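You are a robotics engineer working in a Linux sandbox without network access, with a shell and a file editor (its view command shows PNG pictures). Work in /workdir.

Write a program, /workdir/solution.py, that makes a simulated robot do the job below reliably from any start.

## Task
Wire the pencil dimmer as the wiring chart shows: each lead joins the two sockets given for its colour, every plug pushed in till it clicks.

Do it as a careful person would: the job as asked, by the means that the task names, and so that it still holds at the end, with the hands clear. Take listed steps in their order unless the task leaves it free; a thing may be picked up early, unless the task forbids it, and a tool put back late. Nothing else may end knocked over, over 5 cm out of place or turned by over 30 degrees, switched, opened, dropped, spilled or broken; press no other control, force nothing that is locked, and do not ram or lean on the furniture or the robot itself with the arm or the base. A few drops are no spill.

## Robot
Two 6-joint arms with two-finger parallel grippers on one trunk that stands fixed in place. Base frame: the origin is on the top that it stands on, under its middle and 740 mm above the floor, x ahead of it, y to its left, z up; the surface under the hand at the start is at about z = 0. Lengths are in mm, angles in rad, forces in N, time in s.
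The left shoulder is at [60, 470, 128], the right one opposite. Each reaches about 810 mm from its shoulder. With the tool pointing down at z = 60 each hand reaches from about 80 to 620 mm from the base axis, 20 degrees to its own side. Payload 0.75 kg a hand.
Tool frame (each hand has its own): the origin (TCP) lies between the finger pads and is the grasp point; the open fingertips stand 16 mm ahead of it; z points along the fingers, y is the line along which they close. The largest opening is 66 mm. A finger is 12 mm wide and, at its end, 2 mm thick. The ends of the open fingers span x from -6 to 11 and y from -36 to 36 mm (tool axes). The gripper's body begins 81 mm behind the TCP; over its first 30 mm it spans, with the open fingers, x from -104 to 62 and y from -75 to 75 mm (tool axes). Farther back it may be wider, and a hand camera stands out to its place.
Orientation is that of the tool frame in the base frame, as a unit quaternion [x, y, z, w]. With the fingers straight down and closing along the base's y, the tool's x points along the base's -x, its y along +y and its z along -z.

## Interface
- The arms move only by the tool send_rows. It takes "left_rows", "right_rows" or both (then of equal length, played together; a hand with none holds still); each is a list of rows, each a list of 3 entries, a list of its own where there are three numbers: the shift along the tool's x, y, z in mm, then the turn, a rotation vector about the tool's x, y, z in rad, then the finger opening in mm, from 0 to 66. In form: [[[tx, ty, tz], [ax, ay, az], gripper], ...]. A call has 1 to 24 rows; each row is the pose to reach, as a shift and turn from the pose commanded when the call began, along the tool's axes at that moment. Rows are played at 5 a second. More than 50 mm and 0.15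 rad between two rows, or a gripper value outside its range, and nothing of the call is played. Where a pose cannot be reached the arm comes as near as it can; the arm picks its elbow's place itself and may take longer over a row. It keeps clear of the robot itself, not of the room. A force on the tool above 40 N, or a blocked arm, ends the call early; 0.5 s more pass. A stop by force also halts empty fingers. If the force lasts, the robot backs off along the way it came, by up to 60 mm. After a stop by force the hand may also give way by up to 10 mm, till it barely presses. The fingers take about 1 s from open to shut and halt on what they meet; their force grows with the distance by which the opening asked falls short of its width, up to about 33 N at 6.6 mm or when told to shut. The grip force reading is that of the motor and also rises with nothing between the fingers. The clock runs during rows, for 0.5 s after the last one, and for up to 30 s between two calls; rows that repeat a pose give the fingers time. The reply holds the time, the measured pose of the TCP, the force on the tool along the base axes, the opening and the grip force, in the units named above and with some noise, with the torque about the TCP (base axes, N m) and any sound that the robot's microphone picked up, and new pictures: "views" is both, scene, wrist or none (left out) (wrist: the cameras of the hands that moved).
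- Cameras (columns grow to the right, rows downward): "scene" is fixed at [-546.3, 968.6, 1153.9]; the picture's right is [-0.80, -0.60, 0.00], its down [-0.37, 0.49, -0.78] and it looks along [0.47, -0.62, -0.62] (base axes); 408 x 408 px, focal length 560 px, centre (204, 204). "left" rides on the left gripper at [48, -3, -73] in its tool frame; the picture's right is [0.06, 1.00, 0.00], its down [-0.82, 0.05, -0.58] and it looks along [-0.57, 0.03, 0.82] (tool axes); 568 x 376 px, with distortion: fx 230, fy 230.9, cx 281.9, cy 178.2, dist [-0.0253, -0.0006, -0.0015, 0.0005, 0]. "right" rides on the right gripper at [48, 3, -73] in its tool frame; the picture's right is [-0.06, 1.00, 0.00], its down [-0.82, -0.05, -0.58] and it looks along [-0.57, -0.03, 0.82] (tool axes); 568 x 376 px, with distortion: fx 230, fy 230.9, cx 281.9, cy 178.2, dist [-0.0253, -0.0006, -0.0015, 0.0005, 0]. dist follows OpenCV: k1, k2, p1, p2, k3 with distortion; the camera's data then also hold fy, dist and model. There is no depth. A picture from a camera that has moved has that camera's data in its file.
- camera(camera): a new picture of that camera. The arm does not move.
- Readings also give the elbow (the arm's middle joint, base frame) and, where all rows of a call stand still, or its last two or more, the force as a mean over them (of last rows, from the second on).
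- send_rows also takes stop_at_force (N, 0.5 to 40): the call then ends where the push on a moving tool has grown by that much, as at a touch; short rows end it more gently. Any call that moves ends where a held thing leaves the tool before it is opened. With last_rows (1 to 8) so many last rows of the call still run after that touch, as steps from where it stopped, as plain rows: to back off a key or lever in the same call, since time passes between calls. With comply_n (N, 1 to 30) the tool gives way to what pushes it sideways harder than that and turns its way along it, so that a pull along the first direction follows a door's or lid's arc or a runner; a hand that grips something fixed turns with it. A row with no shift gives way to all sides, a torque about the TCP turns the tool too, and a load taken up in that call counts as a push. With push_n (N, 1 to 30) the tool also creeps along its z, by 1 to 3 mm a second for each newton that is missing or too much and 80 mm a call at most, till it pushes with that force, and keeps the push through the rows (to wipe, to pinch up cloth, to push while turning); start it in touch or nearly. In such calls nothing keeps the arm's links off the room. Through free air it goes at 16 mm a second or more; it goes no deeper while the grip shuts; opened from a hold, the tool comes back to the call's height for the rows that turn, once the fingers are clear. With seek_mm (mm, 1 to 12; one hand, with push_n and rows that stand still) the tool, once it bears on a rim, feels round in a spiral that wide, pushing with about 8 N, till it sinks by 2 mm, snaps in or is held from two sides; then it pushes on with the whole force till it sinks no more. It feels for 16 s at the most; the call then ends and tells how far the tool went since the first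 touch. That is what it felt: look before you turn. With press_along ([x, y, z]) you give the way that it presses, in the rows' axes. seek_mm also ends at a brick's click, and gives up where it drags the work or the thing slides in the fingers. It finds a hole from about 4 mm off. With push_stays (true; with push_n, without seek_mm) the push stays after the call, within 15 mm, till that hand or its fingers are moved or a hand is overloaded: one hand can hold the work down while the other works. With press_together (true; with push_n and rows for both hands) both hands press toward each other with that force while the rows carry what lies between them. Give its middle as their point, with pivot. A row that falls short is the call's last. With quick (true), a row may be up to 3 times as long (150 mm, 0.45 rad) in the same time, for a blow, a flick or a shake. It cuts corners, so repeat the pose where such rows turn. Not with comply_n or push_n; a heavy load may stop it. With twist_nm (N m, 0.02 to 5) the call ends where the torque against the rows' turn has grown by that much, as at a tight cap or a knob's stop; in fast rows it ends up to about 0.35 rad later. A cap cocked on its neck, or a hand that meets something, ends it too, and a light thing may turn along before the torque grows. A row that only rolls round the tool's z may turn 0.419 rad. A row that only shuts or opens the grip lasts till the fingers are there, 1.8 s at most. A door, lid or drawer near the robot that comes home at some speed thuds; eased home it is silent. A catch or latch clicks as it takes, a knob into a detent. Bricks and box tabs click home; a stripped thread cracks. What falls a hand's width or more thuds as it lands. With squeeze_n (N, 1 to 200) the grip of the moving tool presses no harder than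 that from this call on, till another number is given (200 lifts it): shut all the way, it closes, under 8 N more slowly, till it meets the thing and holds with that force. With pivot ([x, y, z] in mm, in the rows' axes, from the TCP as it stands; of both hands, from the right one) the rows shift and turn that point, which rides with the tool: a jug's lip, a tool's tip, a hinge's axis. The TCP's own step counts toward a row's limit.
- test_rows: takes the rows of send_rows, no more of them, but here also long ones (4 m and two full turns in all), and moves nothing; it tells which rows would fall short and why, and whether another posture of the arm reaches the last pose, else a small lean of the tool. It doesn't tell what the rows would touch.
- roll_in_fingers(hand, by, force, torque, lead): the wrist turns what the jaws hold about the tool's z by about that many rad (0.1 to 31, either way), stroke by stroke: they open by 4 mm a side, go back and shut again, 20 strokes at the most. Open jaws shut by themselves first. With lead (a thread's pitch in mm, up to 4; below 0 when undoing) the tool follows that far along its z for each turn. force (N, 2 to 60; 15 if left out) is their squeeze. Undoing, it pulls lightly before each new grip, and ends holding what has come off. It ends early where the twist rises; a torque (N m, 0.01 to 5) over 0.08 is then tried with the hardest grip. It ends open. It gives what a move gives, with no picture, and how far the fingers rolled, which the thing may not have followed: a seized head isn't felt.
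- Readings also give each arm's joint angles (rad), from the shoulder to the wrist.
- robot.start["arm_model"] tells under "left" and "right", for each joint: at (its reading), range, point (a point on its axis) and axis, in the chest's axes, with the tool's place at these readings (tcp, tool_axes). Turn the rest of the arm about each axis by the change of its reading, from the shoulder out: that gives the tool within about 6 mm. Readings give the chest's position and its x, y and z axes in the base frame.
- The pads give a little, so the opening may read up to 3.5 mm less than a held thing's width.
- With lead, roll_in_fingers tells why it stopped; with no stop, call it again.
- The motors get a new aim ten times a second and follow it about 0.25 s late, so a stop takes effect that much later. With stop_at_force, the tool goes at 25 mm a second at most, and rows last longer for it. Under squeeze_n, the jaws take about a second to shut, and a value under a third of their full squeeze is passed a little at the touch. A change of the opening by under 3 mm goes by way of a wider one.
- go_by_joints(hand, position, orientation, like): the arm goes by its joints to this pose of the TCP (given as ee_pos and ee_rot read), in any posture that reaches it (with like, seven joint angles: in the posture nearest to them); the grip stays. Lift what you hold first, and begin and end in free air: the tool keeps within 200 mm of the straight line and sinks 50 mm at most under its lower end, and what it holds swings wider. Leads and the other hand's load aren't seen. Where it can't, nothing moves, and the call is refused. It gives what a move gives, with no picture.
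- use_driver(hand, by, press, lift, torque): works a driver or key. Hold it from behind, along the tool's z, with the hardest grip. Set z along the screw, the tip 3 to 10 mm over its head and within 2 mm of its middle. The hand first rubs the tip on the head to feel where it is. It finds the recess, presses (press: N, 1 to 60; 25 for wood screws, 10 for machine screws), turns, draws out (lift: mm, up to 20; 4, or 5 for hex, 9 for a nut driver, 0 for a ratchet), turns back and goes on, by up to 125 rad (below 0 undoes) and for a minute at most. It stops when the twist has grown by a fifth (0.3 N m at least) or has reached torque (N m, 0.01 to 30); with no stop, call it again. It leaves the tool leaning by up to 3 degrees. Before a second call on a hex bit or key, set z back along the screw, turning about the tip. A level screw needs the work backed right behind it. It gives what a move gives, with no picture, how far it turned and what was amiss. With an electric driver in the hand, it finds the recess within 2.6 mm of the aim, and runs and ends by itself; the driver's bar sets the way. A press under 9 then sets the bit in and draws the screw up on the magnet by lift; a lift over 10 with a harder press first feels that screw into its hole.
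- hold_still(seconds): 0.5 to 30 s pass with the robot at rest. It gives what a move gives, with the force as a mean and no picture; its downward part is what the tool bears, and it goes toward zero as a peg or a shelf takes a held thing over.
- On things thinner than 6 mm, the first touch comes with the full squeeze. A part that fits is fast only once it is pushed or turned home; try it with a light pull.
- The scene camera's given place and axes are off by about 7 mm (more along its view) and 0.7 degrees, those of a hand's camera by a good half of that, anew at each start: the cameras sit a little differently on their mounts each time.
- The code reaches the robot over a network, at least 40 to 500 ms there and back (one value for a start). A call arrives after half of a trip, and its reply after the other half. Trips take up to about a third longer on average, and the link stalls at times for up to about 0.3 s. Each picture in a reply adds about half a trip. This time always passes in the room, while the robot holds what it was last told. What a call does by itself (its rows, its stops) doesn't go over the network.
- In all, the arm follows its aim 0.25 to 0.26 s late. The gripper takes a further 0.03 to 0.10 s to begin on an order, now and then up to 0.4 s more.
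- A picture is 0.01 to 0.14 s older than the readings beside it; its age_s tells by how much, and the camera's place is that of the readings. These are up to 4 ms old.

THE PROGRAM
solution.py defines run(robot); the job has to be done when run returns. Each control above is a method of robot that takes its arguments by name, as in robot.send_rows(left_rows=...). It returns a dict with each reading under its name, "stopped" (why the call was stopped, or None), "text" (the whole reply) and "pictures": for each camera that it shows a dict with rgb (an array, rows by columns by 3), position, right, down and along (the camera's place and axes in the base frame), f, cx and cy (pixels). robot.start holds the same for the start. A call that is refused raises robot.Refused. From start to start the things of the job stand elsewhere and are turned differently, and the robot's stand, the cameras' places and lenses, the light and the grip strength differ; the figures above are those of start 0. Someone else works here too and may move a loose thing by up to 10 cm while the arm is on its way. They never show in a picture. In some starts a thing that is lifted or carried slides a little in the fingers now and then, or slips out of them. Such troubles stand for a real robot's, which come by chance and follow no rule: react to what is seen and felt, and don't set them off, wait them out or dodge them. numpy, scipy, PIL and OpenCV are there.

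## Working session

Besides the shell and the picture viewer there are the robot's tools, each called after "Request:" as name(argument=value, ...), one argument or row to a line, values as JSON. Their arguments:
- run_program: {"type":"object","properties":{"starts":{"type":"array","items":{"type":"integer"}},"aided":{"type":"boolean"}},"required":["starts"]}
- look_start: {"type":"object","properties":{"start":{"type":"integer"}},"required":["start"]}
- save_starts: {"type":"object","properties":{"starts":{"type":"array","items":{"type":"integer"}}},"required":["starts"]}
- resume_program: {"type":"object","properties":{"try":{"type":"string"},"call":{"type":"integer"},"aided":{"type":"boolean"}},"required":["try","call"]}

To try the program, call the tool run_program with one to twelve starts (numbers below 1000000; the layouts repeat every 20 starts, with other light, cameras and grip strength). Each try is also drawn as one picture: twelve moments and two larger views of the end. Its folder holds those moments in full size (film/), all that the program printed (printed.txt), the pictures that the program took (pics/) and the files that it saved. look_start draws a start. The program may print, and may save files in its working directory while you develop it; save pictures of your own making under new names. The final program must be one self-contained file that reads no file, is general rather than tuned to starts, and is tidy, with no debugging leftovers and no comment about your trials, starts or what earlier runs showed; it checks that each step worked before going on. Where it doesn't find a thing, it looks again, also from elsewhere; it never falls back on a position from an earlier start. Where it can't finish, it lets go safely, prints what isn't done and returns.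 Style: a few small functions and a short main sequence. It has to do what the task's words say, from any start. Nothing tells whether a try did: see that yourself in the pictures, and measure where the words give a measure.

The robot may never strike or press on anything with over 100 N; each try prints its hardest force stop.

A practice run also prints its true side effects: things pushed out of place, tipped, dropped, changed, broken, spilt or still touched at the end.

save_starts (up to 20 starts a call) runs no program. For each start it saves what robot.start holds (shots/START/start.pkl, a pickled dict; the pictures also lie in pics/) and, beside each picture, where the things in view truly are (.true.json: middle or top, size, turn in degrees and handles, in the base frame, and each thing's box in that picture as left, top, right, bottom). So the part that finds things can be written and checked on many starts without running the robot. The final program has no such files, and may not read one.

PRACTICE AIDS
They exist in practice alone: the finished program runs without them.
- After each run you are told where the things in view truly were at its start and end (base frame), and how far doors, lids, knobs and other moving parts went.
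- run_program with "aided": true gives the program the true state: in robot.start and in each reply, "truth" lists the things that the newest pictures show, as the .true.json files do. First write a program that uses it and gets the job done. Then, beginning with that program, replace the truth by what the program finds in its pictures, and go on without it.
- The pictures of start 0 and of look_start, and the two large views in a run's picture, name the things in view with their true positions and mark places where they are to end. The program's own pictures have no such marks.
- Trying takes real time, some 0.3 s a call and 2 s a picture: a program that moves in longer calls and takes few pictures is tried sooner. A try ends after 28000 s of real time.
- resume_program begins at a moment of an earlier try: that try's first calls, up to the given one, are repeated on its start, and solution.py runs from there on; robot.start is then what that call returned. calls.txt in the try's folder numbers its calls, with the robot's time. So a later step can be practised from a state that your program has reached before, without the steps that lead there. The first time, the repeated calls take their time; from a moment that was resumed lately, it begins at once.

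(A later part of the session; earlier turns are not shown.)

Request:
run_program(
  starts=[0,5,6,13],
  aided=true,
)

```text
start 0: the program ran to its end; ended at 404 s after 297 calls; force stops 0; side effects: green patch is still touched; picture: runs/013_start0/film.png
truly, at the start (base frame, mm): red patch lead middle [237.0, 240.0, 15.0]; red banana plug middle [216.0, 146.0, 18.0], turned 178.0 degrees; red banana plug middle [258.0, 146.0, 18.0], turned 178.0 degrees; yellow patch lead middle [237.0, -430.0, 15.0]; yellow banana plug middle [216.0, -336.0, 18.0], turned 178.0 degrees; yellow banana plug middle [258.0, -336.0, 18.0], turned 178.0 degrees; green patch lead middle [335.0, 240.0, 15.0]; green banana plug middle [314.0, 146.0, 18.0], turned 178.0 degrees; green banana plug middle [356.0, 146.0, 18.0], turned 178.0 degrees; blue patch lead middle [335.0, -430.0, 15.0]; blue banana plug middle [314.0, -336.0, 18.0], turned 178.0 degrees; blue banana plug middle [356.0, -336.0, 18.0], turned 178.0 degrees; orange patch lead middle [433.0, 240.0, 15.0]; orange banana plug middle [412.0, 146.0, 18.0], turned 178.0 degrees; orange banana plug middle [454.0, 146.0, 18.0], turned 178.0 degrees; black patch lead middle [433.0, -430.0, 15.0]
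truly, at the end (base frame, mm): red patch lead middle [237.0, 239.0, 15.0]; red banana plug middle [216.0, 146.0, 18.0], turned 175.0 degrees; red banana plug middle [258.0, 146.0, 18.0], turned 175.0 degrees; yellow patch lead middle [237.0, -430.0, 15.0]; yellow banana plug middle [216.0, -337.0, 18.0], turned 180.0 degrees; yellow banana plug middle [258.0, -337.0, 18.0], turned -179.0 degrees; green patch lead middle [355.0, -129.0, 111.0]; green banana plug middle [367.0, -66.0, 46.0], turned 177.0 degrees; green banana plug middle [313.0, -201.0, 108.0], turned 28.0 degrees; blue patch lead middle [335.0, -430.0, 15.0]; blue banana plug middle [314.0, -337.0, 18.0], turned -176.0 degrees; blue banana plug middle [356.0, -337.0, 18.0], turned -176.0 degrees; orange patch lead middle [433.0, 239.0, 15.0]; orange banana plug middle [412.0, 146.0, 18.0], turned 176.0 degrees; orange banana plug middle [454.0, 146.0, 18.0], turned 175.0 degrees; black patch lead middle [433.0, -430.0, 15.0]
green the pin does not find the hole
green the green plug has shifted in the fingers
green the green plug has shifted in the fingers
green the fingers have missed the plug
green the green plug has shifted in the fingers
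EXC ^^^^^^^^^^^^^^^^^^^^^
  File "solution.py", line 767, in wire
    self.step(colour, sockets)
    ~~~~~~~~~^^^^^^^^^^^^^^^^^
  File "solution.py", line 893, in _step
    if NREC[0] > MAXREC: raise RuntimeError('too many')
                         ^^^^^^^^^^^^^^^^^^^^^^^^^^^^^^
RuntimeError: too many

start 5: the program ran to its end; ended at 254 s after 207 calls; force stops 0; side effects: green patch a is still touched; green patch is still touched; picture: runs/013_start5/film.png
truly, at the start (base frame, mm): red patch lead middle [237.0, 290.0, 15.0]; red banana plug middle [216.0, 196.0, 18.0], turned 178.0 degrees; red banana plug middle [258.0, 196.0, 18.0], turned 178.0 degrees; yellow patch lead middle [237.0, -380.0, 15.0]; yellow banana plug middle [216.0, -286.0, 18.0], turned 178.0 degrees; yellow banana plug middle [258.0, -286.0, 18.0], turned 178.0 degrees; green patch lead middle [335.0, 290.0, 15.0]; green banana plug middle [314.0, 196.0, 18.0], turned 178.0 degrees; green banana plug middle [356.0, 196.0, 18.0], turned 178.0 degrees; blue patch lead middle [335.0, -380.0, 15.0]; blue banana plug middle [314.0, -286.0, 18.0], turned 178.0 degrees; blue banana plug middle [356.0, -286.0, 18.0], turned 178.0 degrees; orange patch lead middle [433.0, 290.0, 15.0]; orange banana plug middle [412.0, 196.0, 18.0], turned 178.0 degrees; orange banana plug middle [454.0, 196.0, 18.0], turned 178.0 degrees; black patch lead middle [433.0, -380.0, 15.0]
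truly, at the end (base frame, mm): red patch lead middle [237.0, 290.0, 15.0]; red banana plug middle [216.0, 197.0, 18.0], turned 178.0 degrees; red banana plug middle [258.0, 197.0, 18.0], turned 178.0 degrees; yellow patch lead middle [237.0, -380.0, 15.0]; yellow banana plug middle [216.0, -286.0, 18.0], turned 178.0 degrees; yellow banana plug middle [258.0, -286.0, 18.0], turned 178.0 degrees; green patch lead middle [209.0, -17.0, 269.0]; green banana plug middle [223.0, -3.0, 341.0], turned -4.0 degrees; green banana plug middle [205.0, -21.0, 124.0], turned -89.0 degrees; blue patch lead middle [335.0, -380.0, 15.0]; blue banana plug middle [314.0, -286.0, 18.0], turned 178.0 degrees; blue banana plug middle [356.0, -286.0, 18.0], turned 178.0 degrees; orange patch lead middle [433.0, 290.0, 15.0]; orange banana plug middle [412.0, 197.0, 18.0], turned 178.0 degrees; orange banana plug middle [454.0, 197.0, 18.0], turned 178.0 degrees; black patch lead middle [433.0, -380.0, 15.0]
green the green plug has shifted in the fingers
green the green plug has shifted in the fingers
green no green plug hangs there
green no green plug hangs there
green no green plug hangs there
EXC ^^^^^^^^^^^^^^^^^^^^^
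  File "solution.py", line 767, in wire
    self.step(colour, sockets)
    ~~~~~~~~~^^^^^^^^^^^^^^^^^
  File "solution.py", line 893, in _step
    if NREC[0] > MAXREC: raise RuntimeError('too many')
                         ^^^^^^^^^^^^^^^^^^^^^^^^^^^^^^
RuntimeError: too many

start 6: the program ran to its end; ended at 410 s after 280 calls; force stops 0; side effects: green patch b is still touched; picture: runs/013_start6/film.png
truly, at the start (base frame, mm): red patch lead middle [237.0, 190.0, 15.0]; red banana plug middle [216.0, 96.0, 18.0], turned 178.0 degrees; red banana plug middle [258.0, 96.0, 18.0], turned 178.0 degrees; yellow patch lead middle [237.0, -480.0, 15.0]; yellow banana plug middle [216.0, -386.0, 18.0], turned 178.0 degrees; yellow banana plug middle [258.0, -386.0, 18.0], turned 178.0 degrees; green patch lead middle [335.0, 190.0, 15.0]; green banana plug middle [314.0, 96.0, 18.0], turned 178.0 degrees; green banana plug middle [356.0, 96.0, 18.0], turned 178.0 degrees; blue patch lead middle [335.0, -480.0, 15.0]; blue banana plug middle [314.0, -386.0, 18.0], turned 178.0 degrees; blue banana plug middle [356.0, -386.0, 18.0], turned 178.0 degrees; orange patch lead middle [433.0, 190.0, 15.0]; orange banana plug middle [412.0, 96.0, 18.0], turned 178.0 degrees; orange banana plug middle [454.0, 96.0, 18.0], turned 178.0 degrees; black patch lead middle [433.0, -480.0, 15.0]
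truly, at the end (base frame, mm): yellow patch lead middle [237.0, -480.0, 15.0]; yellow banana plug middle [216.0, -386.0, 18.0], turned 178.0 degrees; yellow banana plug middle [258.0, -386.0, 18.0], turned 178.0 degrees; green patch lead middle [243.0, 8.0, 290.0]; green banana plug middle [241.0, 19.0, 147.0], turned -76.0 degrees; green banana plug middle [224.0, -6.0, 358.0], turned -85.0 degrees; blue patch lead middle [335.0, -480.0, 15.0]; blue banana plug middle [314.0, -386.0, 18.0], turned 179.0 degrees; blue banana plug middle [356.0, -386.0, 18.0], turned 179.0 degrees; orange patch lead middle [433.0, 190.0, 15.0]; orange banana plug middle [412.0, 97.0, 18.0], turned 177.0 degrees; orange banana plug middle [454.0, 97.0, 18.0], turned 176.0 degrees; black patch lead middle [433.0, -480.0, 15.0]; black banana plug middle [412.0, -386.0, 18.0], turned 179.0 degrees; black banana plug middle [454.0, -386.0, 18.0], turned 179.0 degrees; dimmer panel middle [335.0, -145.0, 38.0], turned -90.0 degrees
green the green plug has shifted in the fingers
green the plug does not click
green the green plug has shifted in the fingers
green no green plug hangs there
green the green plug has shifted in the fingers
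EXC ^^^^^^^^^^^^^^^^^^^^^
  File "solution.py", line 767, in wire
    self.step(colour, sockets)
    ~~~~~~~~~^^^^^^^^^^^^^^^^^
  File "solution.py", line 893, in _step
    if NREC[0] > MAXREC: raise RuntimeError('too many')
                         ^^^^^^^^^^^^^^^^^^^^^^^^^^^^^^
RuntimeError: too many

start 13: the program ran to its end; ended at 304 s after 245 calls; force stops 0; side effects: none; picture: runs/013_start13/film.png
truly, at the start (base frame, mm): red patch lead middle [237.0, 240.0, 15.0]; red banana plug middle [216.0, 146.0, 18.0], turned 178.0 degrees; red banana plug middle [258.0, 146.0, 18.0], turned 178.0 degrees; yellow patch lead middle [237.0, -430.0, 15.0]; yellow banana plug middle [216.0, -336.0, 18.0], turned 178.0 degrees; yellow banana plug middle [258.0, -336.0, 18.0], turned 178.0 degrees; green patch lead middle [335.0, 240.0, 15.0]; green banana plug middle [314.0, 146.0, 18.0], turned 178.0 degrees; green banana plug middle [356.0, 146.0, 18.0], turned 178.0 degrees; blue patch lead middle [335.0, -430.0, 15.0]; blue banana plug middle [314.0, -336.0, 18.0], turned 178.0 degrees; blue banana plug middle [356.0, -336.0, 18.0], turned 178.0 degrees; orange patch lead middle [433.0, 240.0, 15.0]; orange banana plug middle [412.0, 146.0, 18.0], turned 178.0 degrees; orange banana plug middle [454.0, 146.0, 18.0], turned 178.0 degrees; black patch lead middle [433.0, -430.0, 15.0]
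truly, at the end (base frame, mm): red patch lead middle [237.0, 240.0, 15.0]; red banana plug middle [216.0, 146.0, 18.0], turned 179.0 degrees; red banana plug middle [258.0, 146.0, 18.0], turned 179.0 degrees; yellow patch lead middle [237.0, -430.0, 15.0]; yellow banana plug middle [216.0, -336.0, 18.0], turned 178.0 degrees; yellow banana plug middle [258.0, -336.0, 18.0], turned 178.0 degrees; green patch lead middle [405.0, -146.0, 61.0]; green banana plug middle [361.0, -194.0, 42.0], turned 9.0 degrees; green banana plug middle [367.0, -65.0, 46.0], turned -124.0 degrees; blue patch lead middle [335.0, -430.0, 15.0]; blue banana plug middle [314.0, -336.0, 18.0], turned 178.0 degrees; blue banana plug middle [356.0, -336.0, 18.0], turned 178.0 degrees; orange patch lead middle [433.0, 240.0, 15.0]; orange banana plug middle [412.0, 146.0, 18.0], turned 179.0 degrees; orange banana plug middle [454.0, 146.0, 18.0], turned 179.0 degrees; black patch lead middle [433.0, -430.0, 15.0]
green the green plug has shifted in the fingers
green the green plug has shifted in the fingers
green no green plug hangs there
green no green plug hangs there
green no green plug hangs there
EXC ^^^^^^^^^^^^^^^^^^^^^
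  File "solution.py", line 767, in wire
    self.step(colour, sockets)
    ~~~~~~~~~^^^^^^^^^^^^^^^^^
  File "solution.py", line 893, in _step
    if NREC[0] > MAXREC: raise RuntimeError('too many')
                         ^^^^^^^^^^^^^^^^^^^^^^^^^^^^^^
RuntimeError: too many
```

```bash
cd /workdir; for s in 0 5 6 13; do echo == $s; grep -E "FIND|STEP|SETBACK|CHART|heard|cpu" runs/013_start$s/notes.txt | cut -c1-170; done
```

```text
== 0
CHART {'red': [0, 6], 'orange': [8, 10], 'yellow': [1, 3], 'green': [2, 4], 'blue': [5, 11], 'black': [7, 9]}
STEP green [] [None, None]
  FIND [47, 49, 51] green 0.69 [ 20.3 242.1 -16.1] [ -9 -97  24] err [-1.9  0.6 -1.1] ang [-14.1   4.1]
  FIND [47, 49, 51] green 0.67 [-22.2 242.6 -15.5] [-11 -96  26] err [-2.7  0.3 -1.6] ang [-15.9   2. ]
  FIND [55, 57] green 0.80 [-20.6 241.4 -18.5] [   0 -100    2] err [ 0.7  0.2 -0.4] ang [-1.1  0.7]
  FIND [60] green 0.94 [-21.1 240.9 -19.7] [  -1 -100    3] err [ 1.7 -0.1  0.2] ang [-1.8 -0.5]
STEP green [] [(48, array([1.6, 0. , 1.2])), None]
  FIND [73, 75] green 0.61 [-86.4  92.2  99.3] [  -3   -2 -100] err [ 0.4 -1.2  1.6] ang [ 2.2 -2.6]
  FIND [73, 75, 77] green 0.66 [-85.9  92.6  99.8] [  -1   -1 -100] err [ 1.3 -1.   1.1] ang [ 3.6 -1.4]
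STEP green [] [(48, array([1.6, 0. , 1.2])), (52, array([ 5.4,  0. , -1.1]))]
  FIND [85, 86] green 0.52 [31.7 29.9 60.2] [   0   -2 -100] err [-1.5 -0.1  1.8] ang [0.7 0.7]
SETBACK the pin does not find the hole
STEP green [] [(48, array([3.3, 0. , 0.9])), (52, array([ 5.4,  0. , -1.1]))]
  FIND [125, 126] green 0.51 [31.4 30.8 48.7] [  -4    2 -100] err [-1.7  0.2  1.3] ang [-2.5  0.3]
143 insert.push_home.press L 176.4 [33.7 28.1 12.3] lag [  4  36  18 -15   0   2] F [-1  1 19] w 10.9 heard: snap
STEP green [2] [None, (52, array([ 5.4,  0. , -1.1]))]
  FIND [150, 151] green 0.35 [ 32.  -91.7  54.6] [-10  -6 -99] err [1.  0.3 0.4] ang [-1.7  0.5]
SETBACK the green plug has shifted in the fingers
STEP green [2] [None, None]
STEP green [] [(50, array([ 6.7,  0. , -0.4])), None]
177 step.hang.park R 216.0 [ -78.  -199.6  163.9] lag [ -7 -15  -5   3  -1  -6] F [ 2  3 -2] w 65.9 heard: pop
  FIND [183, 185] green 0.54 [-61.5  86.6  73.8] [-27  49 -83] err [-2.4 -4.8 20.4] ang [-20.3   1.3]
  FIND [183, 185, 187] green 0.29 [-64.3  85.3  75. ] [-38  47 -80] err [-2.4 -6.6 18.5] ang [-24. -11.]
STEP green [] [(50, array([ 6.7,  0. , -0.4])), (52, array([ 5.4, -0. , -2.7]))]
  FIND [195, 196] green 0.44 [33.4 29.6 49.6] [   7   -4 -100] err [ 1.5 -0.2  1.4] ang [ 4.8 -0.1]
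SETBACK the green plug has shifted in the fingers
STEP green [] [None, (52, array([ 5.4, -0. , -2.7]))]
  FIND [211, 213] green 0.86 [-126.9  112.5  122.2] [-35 -47 -81] err [-1.   0.3  0.8] ang [ 2.4 33.6]
  FIND [211, 213, 215] green 0.83 [-127.   112.6  122.3] [-35 -47 -81] err [-1.   0.4  0.7] ang [ 7.1 33.1]
SETBACK the fingers have missed the plug
STEP green [] [None, (52, array([ 5.4, -0. , -2.7]))]
  FIND [234, 236] green 0.89 [-125.2  113.   115.1] [-36 -45 -82] err [-0.8  0.8  0.9] ang [ 1.5 32.8]
  FIND [234, 236, 238] green 0.84 [-125.4  112.8  115.3] [-36 -45 -82] err [-0.7  1.2  0.7] ang [ 6.4 32.5]
STEP green [] [(52, array([ 5.7,  0. , -1.4])), (52, array([ 5.4, -0. , -2.7]))]
  FIND [250, 251] green 0.49 [34.2 30.8 45.5] [   5   -1 -100] err [ 1.2 -0.4  0.5] ang [ 3.  -1.1]
SETBACK the green plug has shifted in the fingers
STEP green [] [None, (52, array([ 5.4, -0. , -2.7]))]
  FIND [266, 268] green 0.83 [-115.1  118.   123.9] [ 42  29 -86] err [ 0.1 -0.4 -0.8] ang [ 0.9 -0.1]
  FIND [266, 268, 270] green 0.85 [-114.9  118.2  123.6] [ 42  30 -86] err [-0.  -0.5 -0.5] ang [ 0.2 -0.5]
STEP green [] [(52, array([ 4.1,  0. , -0.6])), (52, array([ 5.4, -0. , -2.7]))]
  FIND [278, 279] green 0.51 [31.2 31.6 48.3] [  -1    1 -100] err [-1.5 -1.   0.7] ang [-0.6 -0.5]
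287 insert.push_home.press L 392.2 [34.7 27.8 13. ] lag [ -1  14   9   6  -9 -19] F [-1  1 12] w 11.3 heard: snap
STEP green [2] [None, (52, array([ 5.4, -0. , -2.7]))]
  FIND [294, 295] green 0.30 [ 37.6 -95.4  46.7] [ 28 -25 -93] err [14.4  6.2 18.1] ang [ 3.2 20.7]
SETBACK the green plug has shifted in the fingers
cpu 15.937108408
== 5
CHART {'red': [0, 6], 'orange': [8, 10], 'yellow': [1, 3], 'green': [2, 4], 'blue': [5, 11], 'black': [7, 9]}
STEP green [] [None, None]
  FIND [47, 49, 51] green 0.79 [-21.5 242.1 -16.2] [ -2 -99  11] err [-1.7  0.5 -1.1] ang [-5.9  2.5]
  FIND [47, 49, 51] green 0.72 [ 21.2 241.9 -18.3] [   2 -100   -2] err [ 0.4 -0.  -0.8] ang [1.4 0.3]
  FIND [55, 57] green 0.79 [-20.9 241.9 -17.7] [   1 -100    1] err [-0.2  0.2 -0.8] ang [-0.4  0.8]
  FIND [60] green 0.90 [-21.  241.4 -17.7] [   0 -100    5] err [-0.3 -0.  -0.3] ang [-2.7  0.2]
STEP green [] [(48, array([1.6, 0. , 0.7])), None]
  FIND [73, 75] green 0.58 [-81.5  41.   94.1] [  -1    9 -100] err [ 2.1 -2.2  0.6] ang [ 6.6 -7. ]
  FIND [73, 75, 77] green 0.62 [-81.6  37.8  94.4] [  -1   -4 -100] err [0.1 0.4 0.6] ang [ 2.5 -0.1]
STEP green [] [(48, array([1.6, 0. , 0.7])), (52, array([ 5.2,  0. , -1.9]))]
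  FIND [85, 86] green 0.49 [30.  29.8 56.6] [  -6    1 -100] err [-1.2 -0.2  0.4] ang [-3.2  0.8]
SETBACK the green plug has shifted in the fingers
STEP green [] [None, (52, array([ 5.2,  0. , -1.9]))]
  FIND [101, 103] green 0.85 [-108.7   69.4  111. ] [-69 -15 -71] err [0.6 0.4 0. ] ang [-30.2  27.1]
  FIND [101, 103, 105] green 0.80 [-108.1   69.7  111.1] [-68 -15 -72] err [ 0.9 -0.4 -0.1] ang [-20.5  34.2]
STEP green [] [(52, array([ 4.1, -0. , -3.2])), (52, array([ 5.2,  0. , -1.9]))]
  FIND [113, 114] green 0.58 [32.8 30.4 48.7] [   3    0 -100] err [ 1.9 -0.2  1.3] ang [ 3.7 -1.6]
123 insert.push_home.press L 155.8 [36.7 27.6 10.5] lag [  1  20  11 -20   0  12] F [ 2 -3 12] w 11.1 heard: snap
STEP green [2] [None, (52, array([ 5.2,  0. , -1.9]))]
  FIND [130, 131] green 0.48 [ 32.8 -91.6  54.4] [  -3    0 -100] err [-0.5  0.5 -1.4] ang [-1.2 -1. ]
SETBACK the green plug has shifted in the fingers
STEP green [2] [None, None]
STEP green [] [(50, array([ 6.7,  0. , -1.1])), None]
157 step.hang.park R 190.7 [ -75.9 -258.8  160. ] lag [  0 -15 -10  -1   5  -3] F [ 2  3 -2] w 65.5 heard: pop
  FIND [163, 165] green 0.16 [-108.7   53.    77.4] [ 31 -58 -76] err [40.6 -3.5 14.6] ang [-11.9  35.4]
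SETBACK no green plug hangs there
STEP green [] [(50, array([ 6.7,  0. , -1.1])), None]
  FIND [177, 179] green 0.38 [-120.3   30.6   82.9] [ 66   7 -75] err [9.3 3.1 7.1] ang [29.1 24.5]
SETBACK no green plug hangs there
STEP green [] [(50, array([ 6.7,  0. , -1.1])), None]
  FIND [191, 193] green 0.44 [-126.2   30.5   89. ] [ 54 -37 -76] err [ 5.1 -1.1  1. ] ang [ 6.4 36.9]
SETBACK no green plug hangs there
STEP green [] [(50, array([ 6.7,  0. , -1.1])), None]
  FIND [205, 207] green 0.47 [-125.7   29.1   85.2] [ 53 -39 -75] err [ 6.6 -0.5  2.8] ang [ 5.7 37.1]
SETBACK no green plug hangs there
cpu 13.495229805000001
== 6
CHART None
CHART {'red': [0, 6], 'orange': [8, 10], 'yellow': [1, 3], 'green': [2, 4], 'blue': [5, 11], 'black': [7, 9]}
STEP green [] [None, None]
  FIND [50, 52, 54] green 0.73 [ 20.6 241.8 -17.1] [ -3 -99  10] err [-1.   0.3 -0.7] ang [-5.5  1.9]
  FIND [50, 52, 54] green 0.71 [-21.6 241.9 -16.6] [ -4 -99  12] err [-1.5  0.3 -0.8] ang [-7.2  1.4]
  FIND [58, 60] green 0.84 [-20.9 241.8 -17.9] [   0 -100    1] err [-0.1  0.2 -0.8] ang [-0.4  0.4]
  FIND [63] green 0.94 [-21.6 240.9 -19.2] [  -1 -100    5] err [ 1.2 -0.5  0.2] ang [-3.1 -0.4]
STEP green [] [(48, array([ 3.2, -0. ,  1.5])), None]
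  FIND [76, 78] green 0.64 [-87.5 140.4  98.4] [  -4   -1 -100] err [ 0.5 -1.4  0.5] ang [ 2.1 -3. ]
  FIND [76, 78, 80] green 0.69 [-87.4 139.7  99.2] [  -3   -4 -100] err [ 0.2 -0.7 -0.3] ang [ 1.9 -1.1]
STEP green [] [(48, array([ 3.2, -0. ,  1.5])), (52, array([ 5. , -0. , -2.7]))]
  FIND [88, 89] green 0.48 [31.  30.2 63.1] [  -1    0 -100] err [-1.   0.4  0.9] ang [-0.5  0.6]
SETBACK the green plug has shifted in the fingers
STEP green [] [None, (52, array([ 5. , -0. , -2.7]))]
  FIND [104, 106] green 0.84 [-108.9  165.4  115.5] [-72 -14 -68] err [-1.   0.2 -0.5] ang [-30.2  29.5]
  FIND [104, 106, 108] green 0.77 [-108.4  165.1  115. ] [-71 -15 -69] err [-0.3  0.3 -0. ] ang [-20.3  36.3]
STEP green [] [(51, array([ 2.9, -0. , -3.3])), (52, array([ 5. , -0. , -2.7]))]
  FIND [116, 117] green 0.55 [33.2 31.9 48.1] [-11   7 -99] err [ 1.1 -0.4  0.9] ang [-7.6 -0.6]
SETBACK the plug does not click
STEP green [] [(58, array([ 3.1,  0.4, -2.6])), (52, array([ 5. , -0. , -2.7]))]
  FIND [159, 160] green 0.56 [30.5 30.  49. ] [ 21  -8 -98] err [ 2.4 -0.9  1. ] ang [12.7 -0.6]
180 insert.push_home.press L 256.6 [37.4 26.4  9.3] lag [ -1  52  25 -30  15   9] F [  4 -11  26] w 10.9 heard: snap
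STEP green [2] [None, (52, array([ 5. , -0. , -2.7]))]
  FIND [187, 188] green 0.33 [ 32.8 -90.4  52.5] [-15  -8 -99] err [ 0.9 -0.1  0.5] ang [-9.6  0.3]
SETBACK the green plug has shifted in the fingers
STEP green [2] [None, None]
STEP green [] [(50, array([ 4.1,  0. , -0.4])), None]
215 rise.go_near.go L 305.0 [36.4 28.5 90.3] lag [ -1 -52 -18  -9   5  10] F [ 1  0 -8] w 10.9 heard: pop
  FIND [220, 222] green 0.35 [-90.8 187.8  64.8] [ 36  34 -87] err [ 38.8 -50.6  24.2] ang [28.1 -3.6]
SETBACK no green plug hangs there
STEP green [] [(50, array([ 4.1,  0. , -0.4])), None]
  FIND [234, 236] green 0.52 [-125.7  124.2   88.2] [ 52 -36 -77] err [ 6.7 -0.6  2.8] ang [ 6.8 35.9]
  FIND [234, 236, 238] green 0.39 [-130.3  119.2   90.7] [ 57 -25 -78] err [-0.5 -5.3  0.3] ang [10.9 34. ]
STEP green [] [(50, array([ 4.1,  0. , -0.4])), (52, array([ 3.1, -0. , -2.1]))]
  FIND [247, 248] green 0.48 [33.4 29.5 45.9] [   1    0 -100] err [ 1.5 -0.2  1. ] ang [3.4 0.4]
SETBACK the green plug has shifted in the fingers
STEP green [] [None, (52, array([ 3.1, -0. , -2.1]))]
  FIND [263, 265] green 0.79 [-89.7 150.8 111.3] [-75  -8 -65] err [1.  0.9 0.7] ang [-33.2  27.9]
  FIND [263, 265, 267] green 0.87 [-90.1 152.  111.5] [-77   0 -63] err [-0.   0.1  0.5] ang [-29.6  33.1]
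STEP green [] [(52, array([ 5.2, -0. , -0.8])), (52, array([ 3.1, -0. , -2.1]))]
  FIND [275, 276] green 0.48 [35.9 30.2 51.4] [   3    0 -100] err [-0.2 -0.1  0.6] ang [ 1.2 -0.9]
SETBACK the green plug has shifted in the fingers
cpu 15.368008678
== 13
CHART None
CHART {'red': [0, 6], 'orange': [8, 10], 'yellow': [1, 3], 'green': [2, 4], 'blue': [5, 11], 'black': [7, 9]}
STEP green [] [None, None]
  FIND [50, 52, 54] green 0.70 [ 20.9 242.1 -18. ] [ -5 -99  12] err [-0.  -0.  -1.1] ang [-7.2  2. ]
  FIND [50, 52, 54] green 0.67 [-21.7 242.7 -16.7] [-11 -95  28] err [-1.5  0.1 -1.6] ang [-16.8   3.4]
  FIND [58, 60] green 0.82 [ 21.3 241.1 -18.8] [   2 -100   -1] err [ 0.9 -0.1  0. ] ang [1.1 0.5]
  FIND [63] green 0.94 [ 20.9 241.  -19.4] [   0 -100    5] err [ 1.4 -0.   0. ] ang [-2.9  0. ]
STEP green [] [(48, array([ 2.3, -0. ,  1. ])), None]
  FIND [76, 78] green 0.76 [-87.4  95.9  99.4] [  -3   -2 -100] err [ 1.  -0.3  0.6] ang [-2.2 -0.2]
  FIND [76, 78, 80] green 0.80 [-87.6  95.5 100. ] [  -5   -3 -100] err [ 0.6  0.  -0. ] ang [-3.6 -1. ]
STEP green [] [(48, array([ 2.3, -0. ,  1. ])), (52, array([ 5.6,  0. , -1.9]))]
  FIND [88, 89] green 0.52 [31.4 28.2 62.2] [  -2    0 -100] err [-0.6  0.2  0.8] ang [-1.3  0.4]
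98 insert.push_home.press L 127.8 [32.7 29.3 11.9] lag [  5  37  13 -25   1   9] F [-4  8 12] w 10.9 heard: snap
STEP green [2] [None, (52, array([ 5.6,  0. , -1.9]))]
  FIND [105, 106] green 0.47 [ 34.6 -90.7  60.6] [ 15   5 -99] err [3.4 1.1 0.4] ang [8.8 0.6]
SETBACK the green plug has shifted in the fingers
STEP green [2] [None, None]
STEP green [] [(50, array([ 5.5,  0. , -1.5])), None]
133 rise.go_near.go L 165.5 [33.3 30.1 96.7] lag [  2 -38 -29  -9   8  13] F [ 2  0 -7] w 10.9 heard: pop
  FIND [138, 140] green 0.74 [-93.2  74.6  83.5] [ 27  36 -89] err [1.  0.  0.5] ang [24.2 -9.4]
  FIND [138, 140, 142] green 0.75 [-93.3  74.6  83.7] [ 27  38 -89] err [0.9 0.1 0.3] ang [26.2 -3.6]
STEP green [] [(50, array([ 5.5,  0. , -1.5])), (52, array([ 2.,  0., -2.]))]
  FIND [151, 152] green 0.47 [33.9 32.1 46.6] [   0    3 -100] err [ 2.1 -0.   0.2] ang [4.9 0.2]
SETBACK the green plug has shifted in the fingers
STEP green [] [None, (52, array([ 2.,  0., -2.]))]
  FIND [167, 169] green 0.37 [-97.  115.1 124.2] [ 17   3 -98] err [  2.1  -4.6 -18.7] ang [-23.8  35.3]
SETBACK no green plug hangs there
STEP green [] [None, (52, array([ 2.,  0., -2.]))]
  FIND [180, 182] green 0.36 [-98.1 114.  120.3] [ 15  -4 -99] err [  2.6  -3.3 -18.2] ang [-19.5  38.3]
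SETBACK no green plug hangs there
STEP green [] [None, (52, array([ 2.,  0., -2.]))]
  FIND [193, 195] green 0.36 [-100.8  116.6  116.6] [ 10   4 -99] err [  0.6  -2.7 -19.4] ang [-23.5  38.7]
SETBACK no green plug hangs there
STEP green [] [None, (52, array([ 2.,  0., -2.]))]
  FIND [207, 209] green 0.57 [-85.3 110.6  99.2] [ 74 -35 -58] err [2.3 2.7 0.8] ang [46.6 -3. ]
  FIND [207, 209, 211] green 0.67 [-86.1 113.8 100.5] [ 83  -9 -56] err [ 0.2  0.3 -0.5] ang [ 35.9 -31.3]
STEP green [] [(52, array([ 4.5,  0. , -2.7])), (52, array([ 2.,  0., -2.]))]
  FIND [219, 220] green 0.50 [33.1 31.5 49.3] [   7   -2 -100] err [ 2.1 -0.5  0.7] ang [ 4.3 -0.9]
235 insert.push_home.press L 292.6 [36.  26.8 10.2] lag [  3  23   9 -22   5   9] F [ 0 -1 13] w 10.9 heard: snap
STEP green [2] [None, (52, array([ 2.,  0., -2.]))]
  FIND [242, 243] green 0.37 [ 31.3 -94.5  54.3] [  -5   -3 -100] err [-0.   0.7 -0.3] ang [-0.4 -0.8]
SETBACK the green plug has shifted in the fingers
cpu 15.636489961
```

```bash
cd /workdir; sed -n '/^84 /,/^152 /p' runs/013_start0/notes.txt | cut -c1-150; python3 dev/logs.py 13:0 3 1 73 75 77 85 86 150 151 211 213
```

```text
84 step.insert.go L 123.3 [32.7 28.9 65.3] lag [ 2 11  8 -3 -9  3] F [ 0 -2  6] w 10.9
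85 _step.step.insert LOOK R moved [ 0.7 -0.8 -0.8]
86 _step.step.insert LOOK L moved [ 0.3  0.2 -2. ]
  FIND [85, 86] green 0.52 [31.7 29.9 60.2] [   0   -2 -100] err [-1.5 -0.1  1.8] ang [0.7 0.7]
87 insert.enter.nudge L 125.0 [33.7 30.5 41.7] lag [ 3 15  2 -5 -6  8] F [ 0 -3  6] w 10.9
88 insert.enter.nudge L 125.9 [34.3 31.5 33.3] lag [ -4  12   1  12 -11 -15] F [-5 10  3] w 10.9
89 insert.enter.nudge L 126.8 [33.7 29.6 32.2] lag [ -3  13   8   3 -11  -4] F [ 1 -2  6] w 10.9
90 insert.enter.nudge L 127.7 [33.4 29.  31. ] lag [ 0 12  6  3 -7 -7] F [ 0 -3  5] w 10.9
91 insert.enter.press L 128.6 [33.4 29.3 27.7] lag [ -2  15   5  -4 -10   1] F [ 1 -4  6] w 10.9
92 insert.enter.press L 129.6 [33.  28.8 27.3] lag [  0  26   9 -10 -12   3] F [-4  4 11] w 10.9
93 insert.enter.press L 130.5 [33.2 27.9 26.8] lag [  1  31  11 -17 -11   0] F [-4  5 14] w 10.9
94 insert.enter.nudge L 131.6 [35.9 28.6 29.9] lag [  1 -22 -10   0   3  -2] F [-2  4 -7] w 10.9
95 insert.enter.nudge L 132.7 [35.9 29.2 27.8] lag [ -5 -19   3   3  -4  -6] F [  6 -15  -2] w 10.9
96 insert.enter.nudge L 133.7 [35.7 27.9 30.6] lag [ -3 -17 -10   4   0  -7] F [-1  3 -6] w 10.9
97 insert.enter.press L 134.6 [35.6 27.1 30.4] lag [-2 12  9 -1 -9 -3] F [ 0 -1  5] w 10.9
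98 insert.enter.press L 135.5 [35.1 27.  27.8] lag [-1 21 10 -3 -7 -8] F [ 0 -1  9] w 10.9
99 insert.enter.press L 136.4 [35.5 26.3 27.7] lag [ -2  29   9 -13  -1  -1] F [ 0 -3 11] w 10.9
100 insert.enter.nudge L 137.2 [31.7 31.7 27.9] lag [ -4 -32  10  -2  -1  -4] F [  6 -14  -5] w 10.9
101 insert.enter.nudge L 138.3 [31.  31.1 28. ] lag [ -2 -26   6   4  -6  -9] F [  7 -19  -4] w 10.9
102 insert.enter.nudge L 139.2 [31.2 30.9 28.4] lag [ -1 -25  -2   5  -3 -10] F [ 0  2 -6] w 10.9
103 insert.enter.press L 140.0 [31.8 30.3 29.4] lag [-4  4  9  7 -8 -9] F [-1  0  2] w 10.9
104 insert.enter.press L 140.9 [31.4 30.4 27.2] lag [ -4  14   9   6  -6 -11] F [ 2 -2  6] w 10.9
105 insert.enter.press L 141.8 [31.7 30.1 26. ] lag [-3 19 10 -6 -7 -4] F [ 1 -2  6] w 10.9
106 insert.enter.nudge L 142.9 [35.1 31.9 33.9] lag [  3 -30  -7  -3  -2  -6] F [ -2   0 -10] w 10.9
107 insert.enter.nudge L 143.8 [35.  32.3 32.8] lag [ -1 -16   6   3  -9  -3] F [  5 -15  -1] w 10.9
108 insert.enter.nudge L 144.8 [35.3 31.7 33.4] lag [-2  3 -6  0 -9  0] F [-3  8  1] w 10.9
109 insert.enter.press L 145.6 [34.4 31.4 31.3] lag [-4 10  3  1 -5 -8] F [ 3 -4  4] w 10.9
110 insert.enter.press L 146.5 [33.7 31.5 27.9] lag [-1 17  5 -6 -8  4] F [ 1 -3  6] w 10.9
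111 insert.enter.press L 147.4 [33.9 31.  27.8] lag [  0  24   4 -18  -7  11] F [-1 -2  9] w 10.9
112 insert.enter.nudge L 148.3 [32.3 26.8 36.1] lag [ -4 -14  -4   4  -3 -11] F [-2  8 -4] w 10.9
113 insert.enter.nudge L 149.2 [31.9 26.9 34.4] lag [  0   3   9  -2 -12   2] F [ 2 -7  3] w 10.9
114 insert.enter.nudge L 150.1 [31.8 26.8 33.6] lag [  3   7   1 -11  -9   7] F [-1  2  4] w 10.9
115 insert.enter.press L 151.0 [31.4 26.4 31.7] lag [-2 13  7  0 -8 -6] F [ 0 -3  6] w 10.9
116 insert.enter.press L 151.8 [31.6 26.6 27.9] lag [ -2  18  12  -4 -11  -2] F [-1 -1  8] w 10.9
117 insert.enter.press L 152.7 [31.9 26.  27.7] lag [ -1  25  10 -18  -7   4] F [-1 -4 12] w 10.9
SETBACK the pin does not find the hole
122 rise.go_near.go L 158.1 [32.1 28.5 92.6] lag [ -1 -49 -21  -6   7  11] F [ 1  0 -8] w 10.9
STEP green [] [(48, array([3.3, 0. , 0.9])), (52, array([ 5.4,  0. , -1.1]))]
123 step.insert.move_both L 159.0 [31.5 29.5 88.3] lag [  3 -36  -8   0   1   0] F [  6 -18   1] w 10.9
123 step.insert.move_both R 159.0 [  21.2 -101.2  145.4] lag [ 3 -5 -6 -4 -2 10] F [ 2 -2  1] w 11.3
124 step.insert.go L 160.1 [32.7 29.8 54. ] lag [  2  -7   8   9 -14  -3] F [ 1 -3  6] w 10.9
125 _step.step.insert LOOK R moved [ 0.8 -0.5 -0.5]
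126 _step.step.insert LOOK L moved [ 0.4 -0.  -2.5]
  FIND [125, 126] green 0.51 [31.4 30.8 48.7] [  -4    2 -100] err [-1.7  0.2  1.3] ang [-2.5  0.3]
127 insert.enter.nudge L 161.8 [31.6 30.1 35.2] lag [ -4  -6   6  19  -6 -15] F [ 0 -2  5] w 10.9
128 insert.enter.nudge L 162.6 [32.8 29.5 32.4] lag [ -3  -8   8  18  -5 -16] F [ 0 -2  5] w 10.9
129 insert.enter.nudge L 163.5 [32.3 30.8 28.3] lag [ -4  -3  -1  13  -1 -10] F [ 1 -2  5] w 10.9
130 insert.enter.nudge L 164.6 [33.4 29.5 27.4] lag [ -2  -3 -18  -2  10   3] F [-6 16  2] w 10.9
131 insert.enter.press L 165.5 [33.  29.1 27. ] lag [-2  0 -1 -5 -3  3] F [0 0 8] w 10.9
132 insert.enter.press L 166.5 [32.5 28.5 26.2] lag [  1   9   7   0 -10  -8] F [-2  4 12] w 10.9
133 insert.enter.press L 167.4 [32.1 29.2 23. ] lag [  2  13   6  -6 -12   0] F [ 2 -3  9] w 10.9
134 insert.enter.nudge L 168.5 [33.2 28.5 22.7] lag [  6 -49  -7  19  -4 -11] F [-5  9 -8] w 10.9
135 insert.enter.nudge L 169.3 [33.3 28.7 23.1] lag [  9 -43   5   8 -12   3] F [  0 -13   0] w 10.9
136 insert.enter.nudge L 170.2 [33.3 28.4 23.1] lag [  9 -42   0  19 -11 -10] F [-2 -7 -3] w 10.9
137 insert.enter.press L 171.1 [33.8 27.9 23. ] lag [  5 -15   3  10 -10  -8] F [-4  1  6] w 10.9
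138 insert.enter.press L 172.0 [33.7 28.2 22.8] lag [  4  -1   4  12 -10 -11] F [-5  5  8] w 10.9
139 insert.enter.press L 172.9 [33.5 28.3 18.8] lag [ 3  2 -1  2 -1  3] F [-2  2  8] w 10.9
140 insert.push_home.press L 173.8 [34.2 27.8 16.4] lag [ 3 14  4 -2 -4 -3] F [-7  5 16] w 10.9
141 insert.push_home.press L 174.7 [34.1 27.9 15.9] lag [  4  24  10 -11  -4   0] F [-1  1 17] w 10.9
142 insert.push_home.press L 175.5 [33.8 28.1 13.8] lag [  5  30  13 -16  -2   7] F [-1 -4 18] w 10.9
143 insert.push_home.press L 176.4 [33.7 28.1 12.3] lag [  4  36  18 -15   0   2] F [-1  1 19] w 10.9 heard: snap
144 _step.step.insert L 177.3 [33.8 28.1 12.2] lag [ 1  0 -2 -9  0  9] F [-2  1  9] w 10.9
145 step.insert.grip L 178.8 [33.6 28.1 12.1] lag [ 1  0 -1 -5  0  5] F [0 0 0] w 27.7
146 step.insert.go L 179.9 [-2.  51.  37.8] lag [ -2 -48   0 -10   7  15] F [  7 -15  -6] w 27.7
147 insert.go_near.go L 181.1 [-11.4  58.  111.5] lag [ -4 -45 -19  -4   8  12] F [ 1 -1 -7] w 27.7
STEP green [2] [None, (52, array([ 5.4,  0. , -1.1]))]
148 step.insert.move_both R 183.8 [ 35.7 -88.8 112.5] lag [ 3 -1 -2 -6  2  0] F [2 1 6] w 11.3
148 step.insert.move_both L 183.8 [ 20.8  40.6 118. ] lag [  4 -45  -7 -16 -10  14] F [  5 -10  -3] w 27.7
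149 step.insert.go R 185.3 [ 36.1 -88.1  58.6] lag [  0   3   2 -17  -3  10] F [1 2 4] w 11.3
150 _step.step.insert LOOK L moved [0.7 0.1 0.3]
151 _step.step.insert LOOK R moved [ 0.5 -0.6 -1.4]
  FIND [150, 151] green 0.35 [ 32.  -91.7  54.6] [-10  -6 -99] err [1.  0.3 0.4] ang [-1.7  0.5]
152 insert.let_go.grip R 187.1 [ 35.2 -88.2  56.4] lag [ -4   0   1 -26  -5  20] F [ 1 -1  3] w 27.7
9
```

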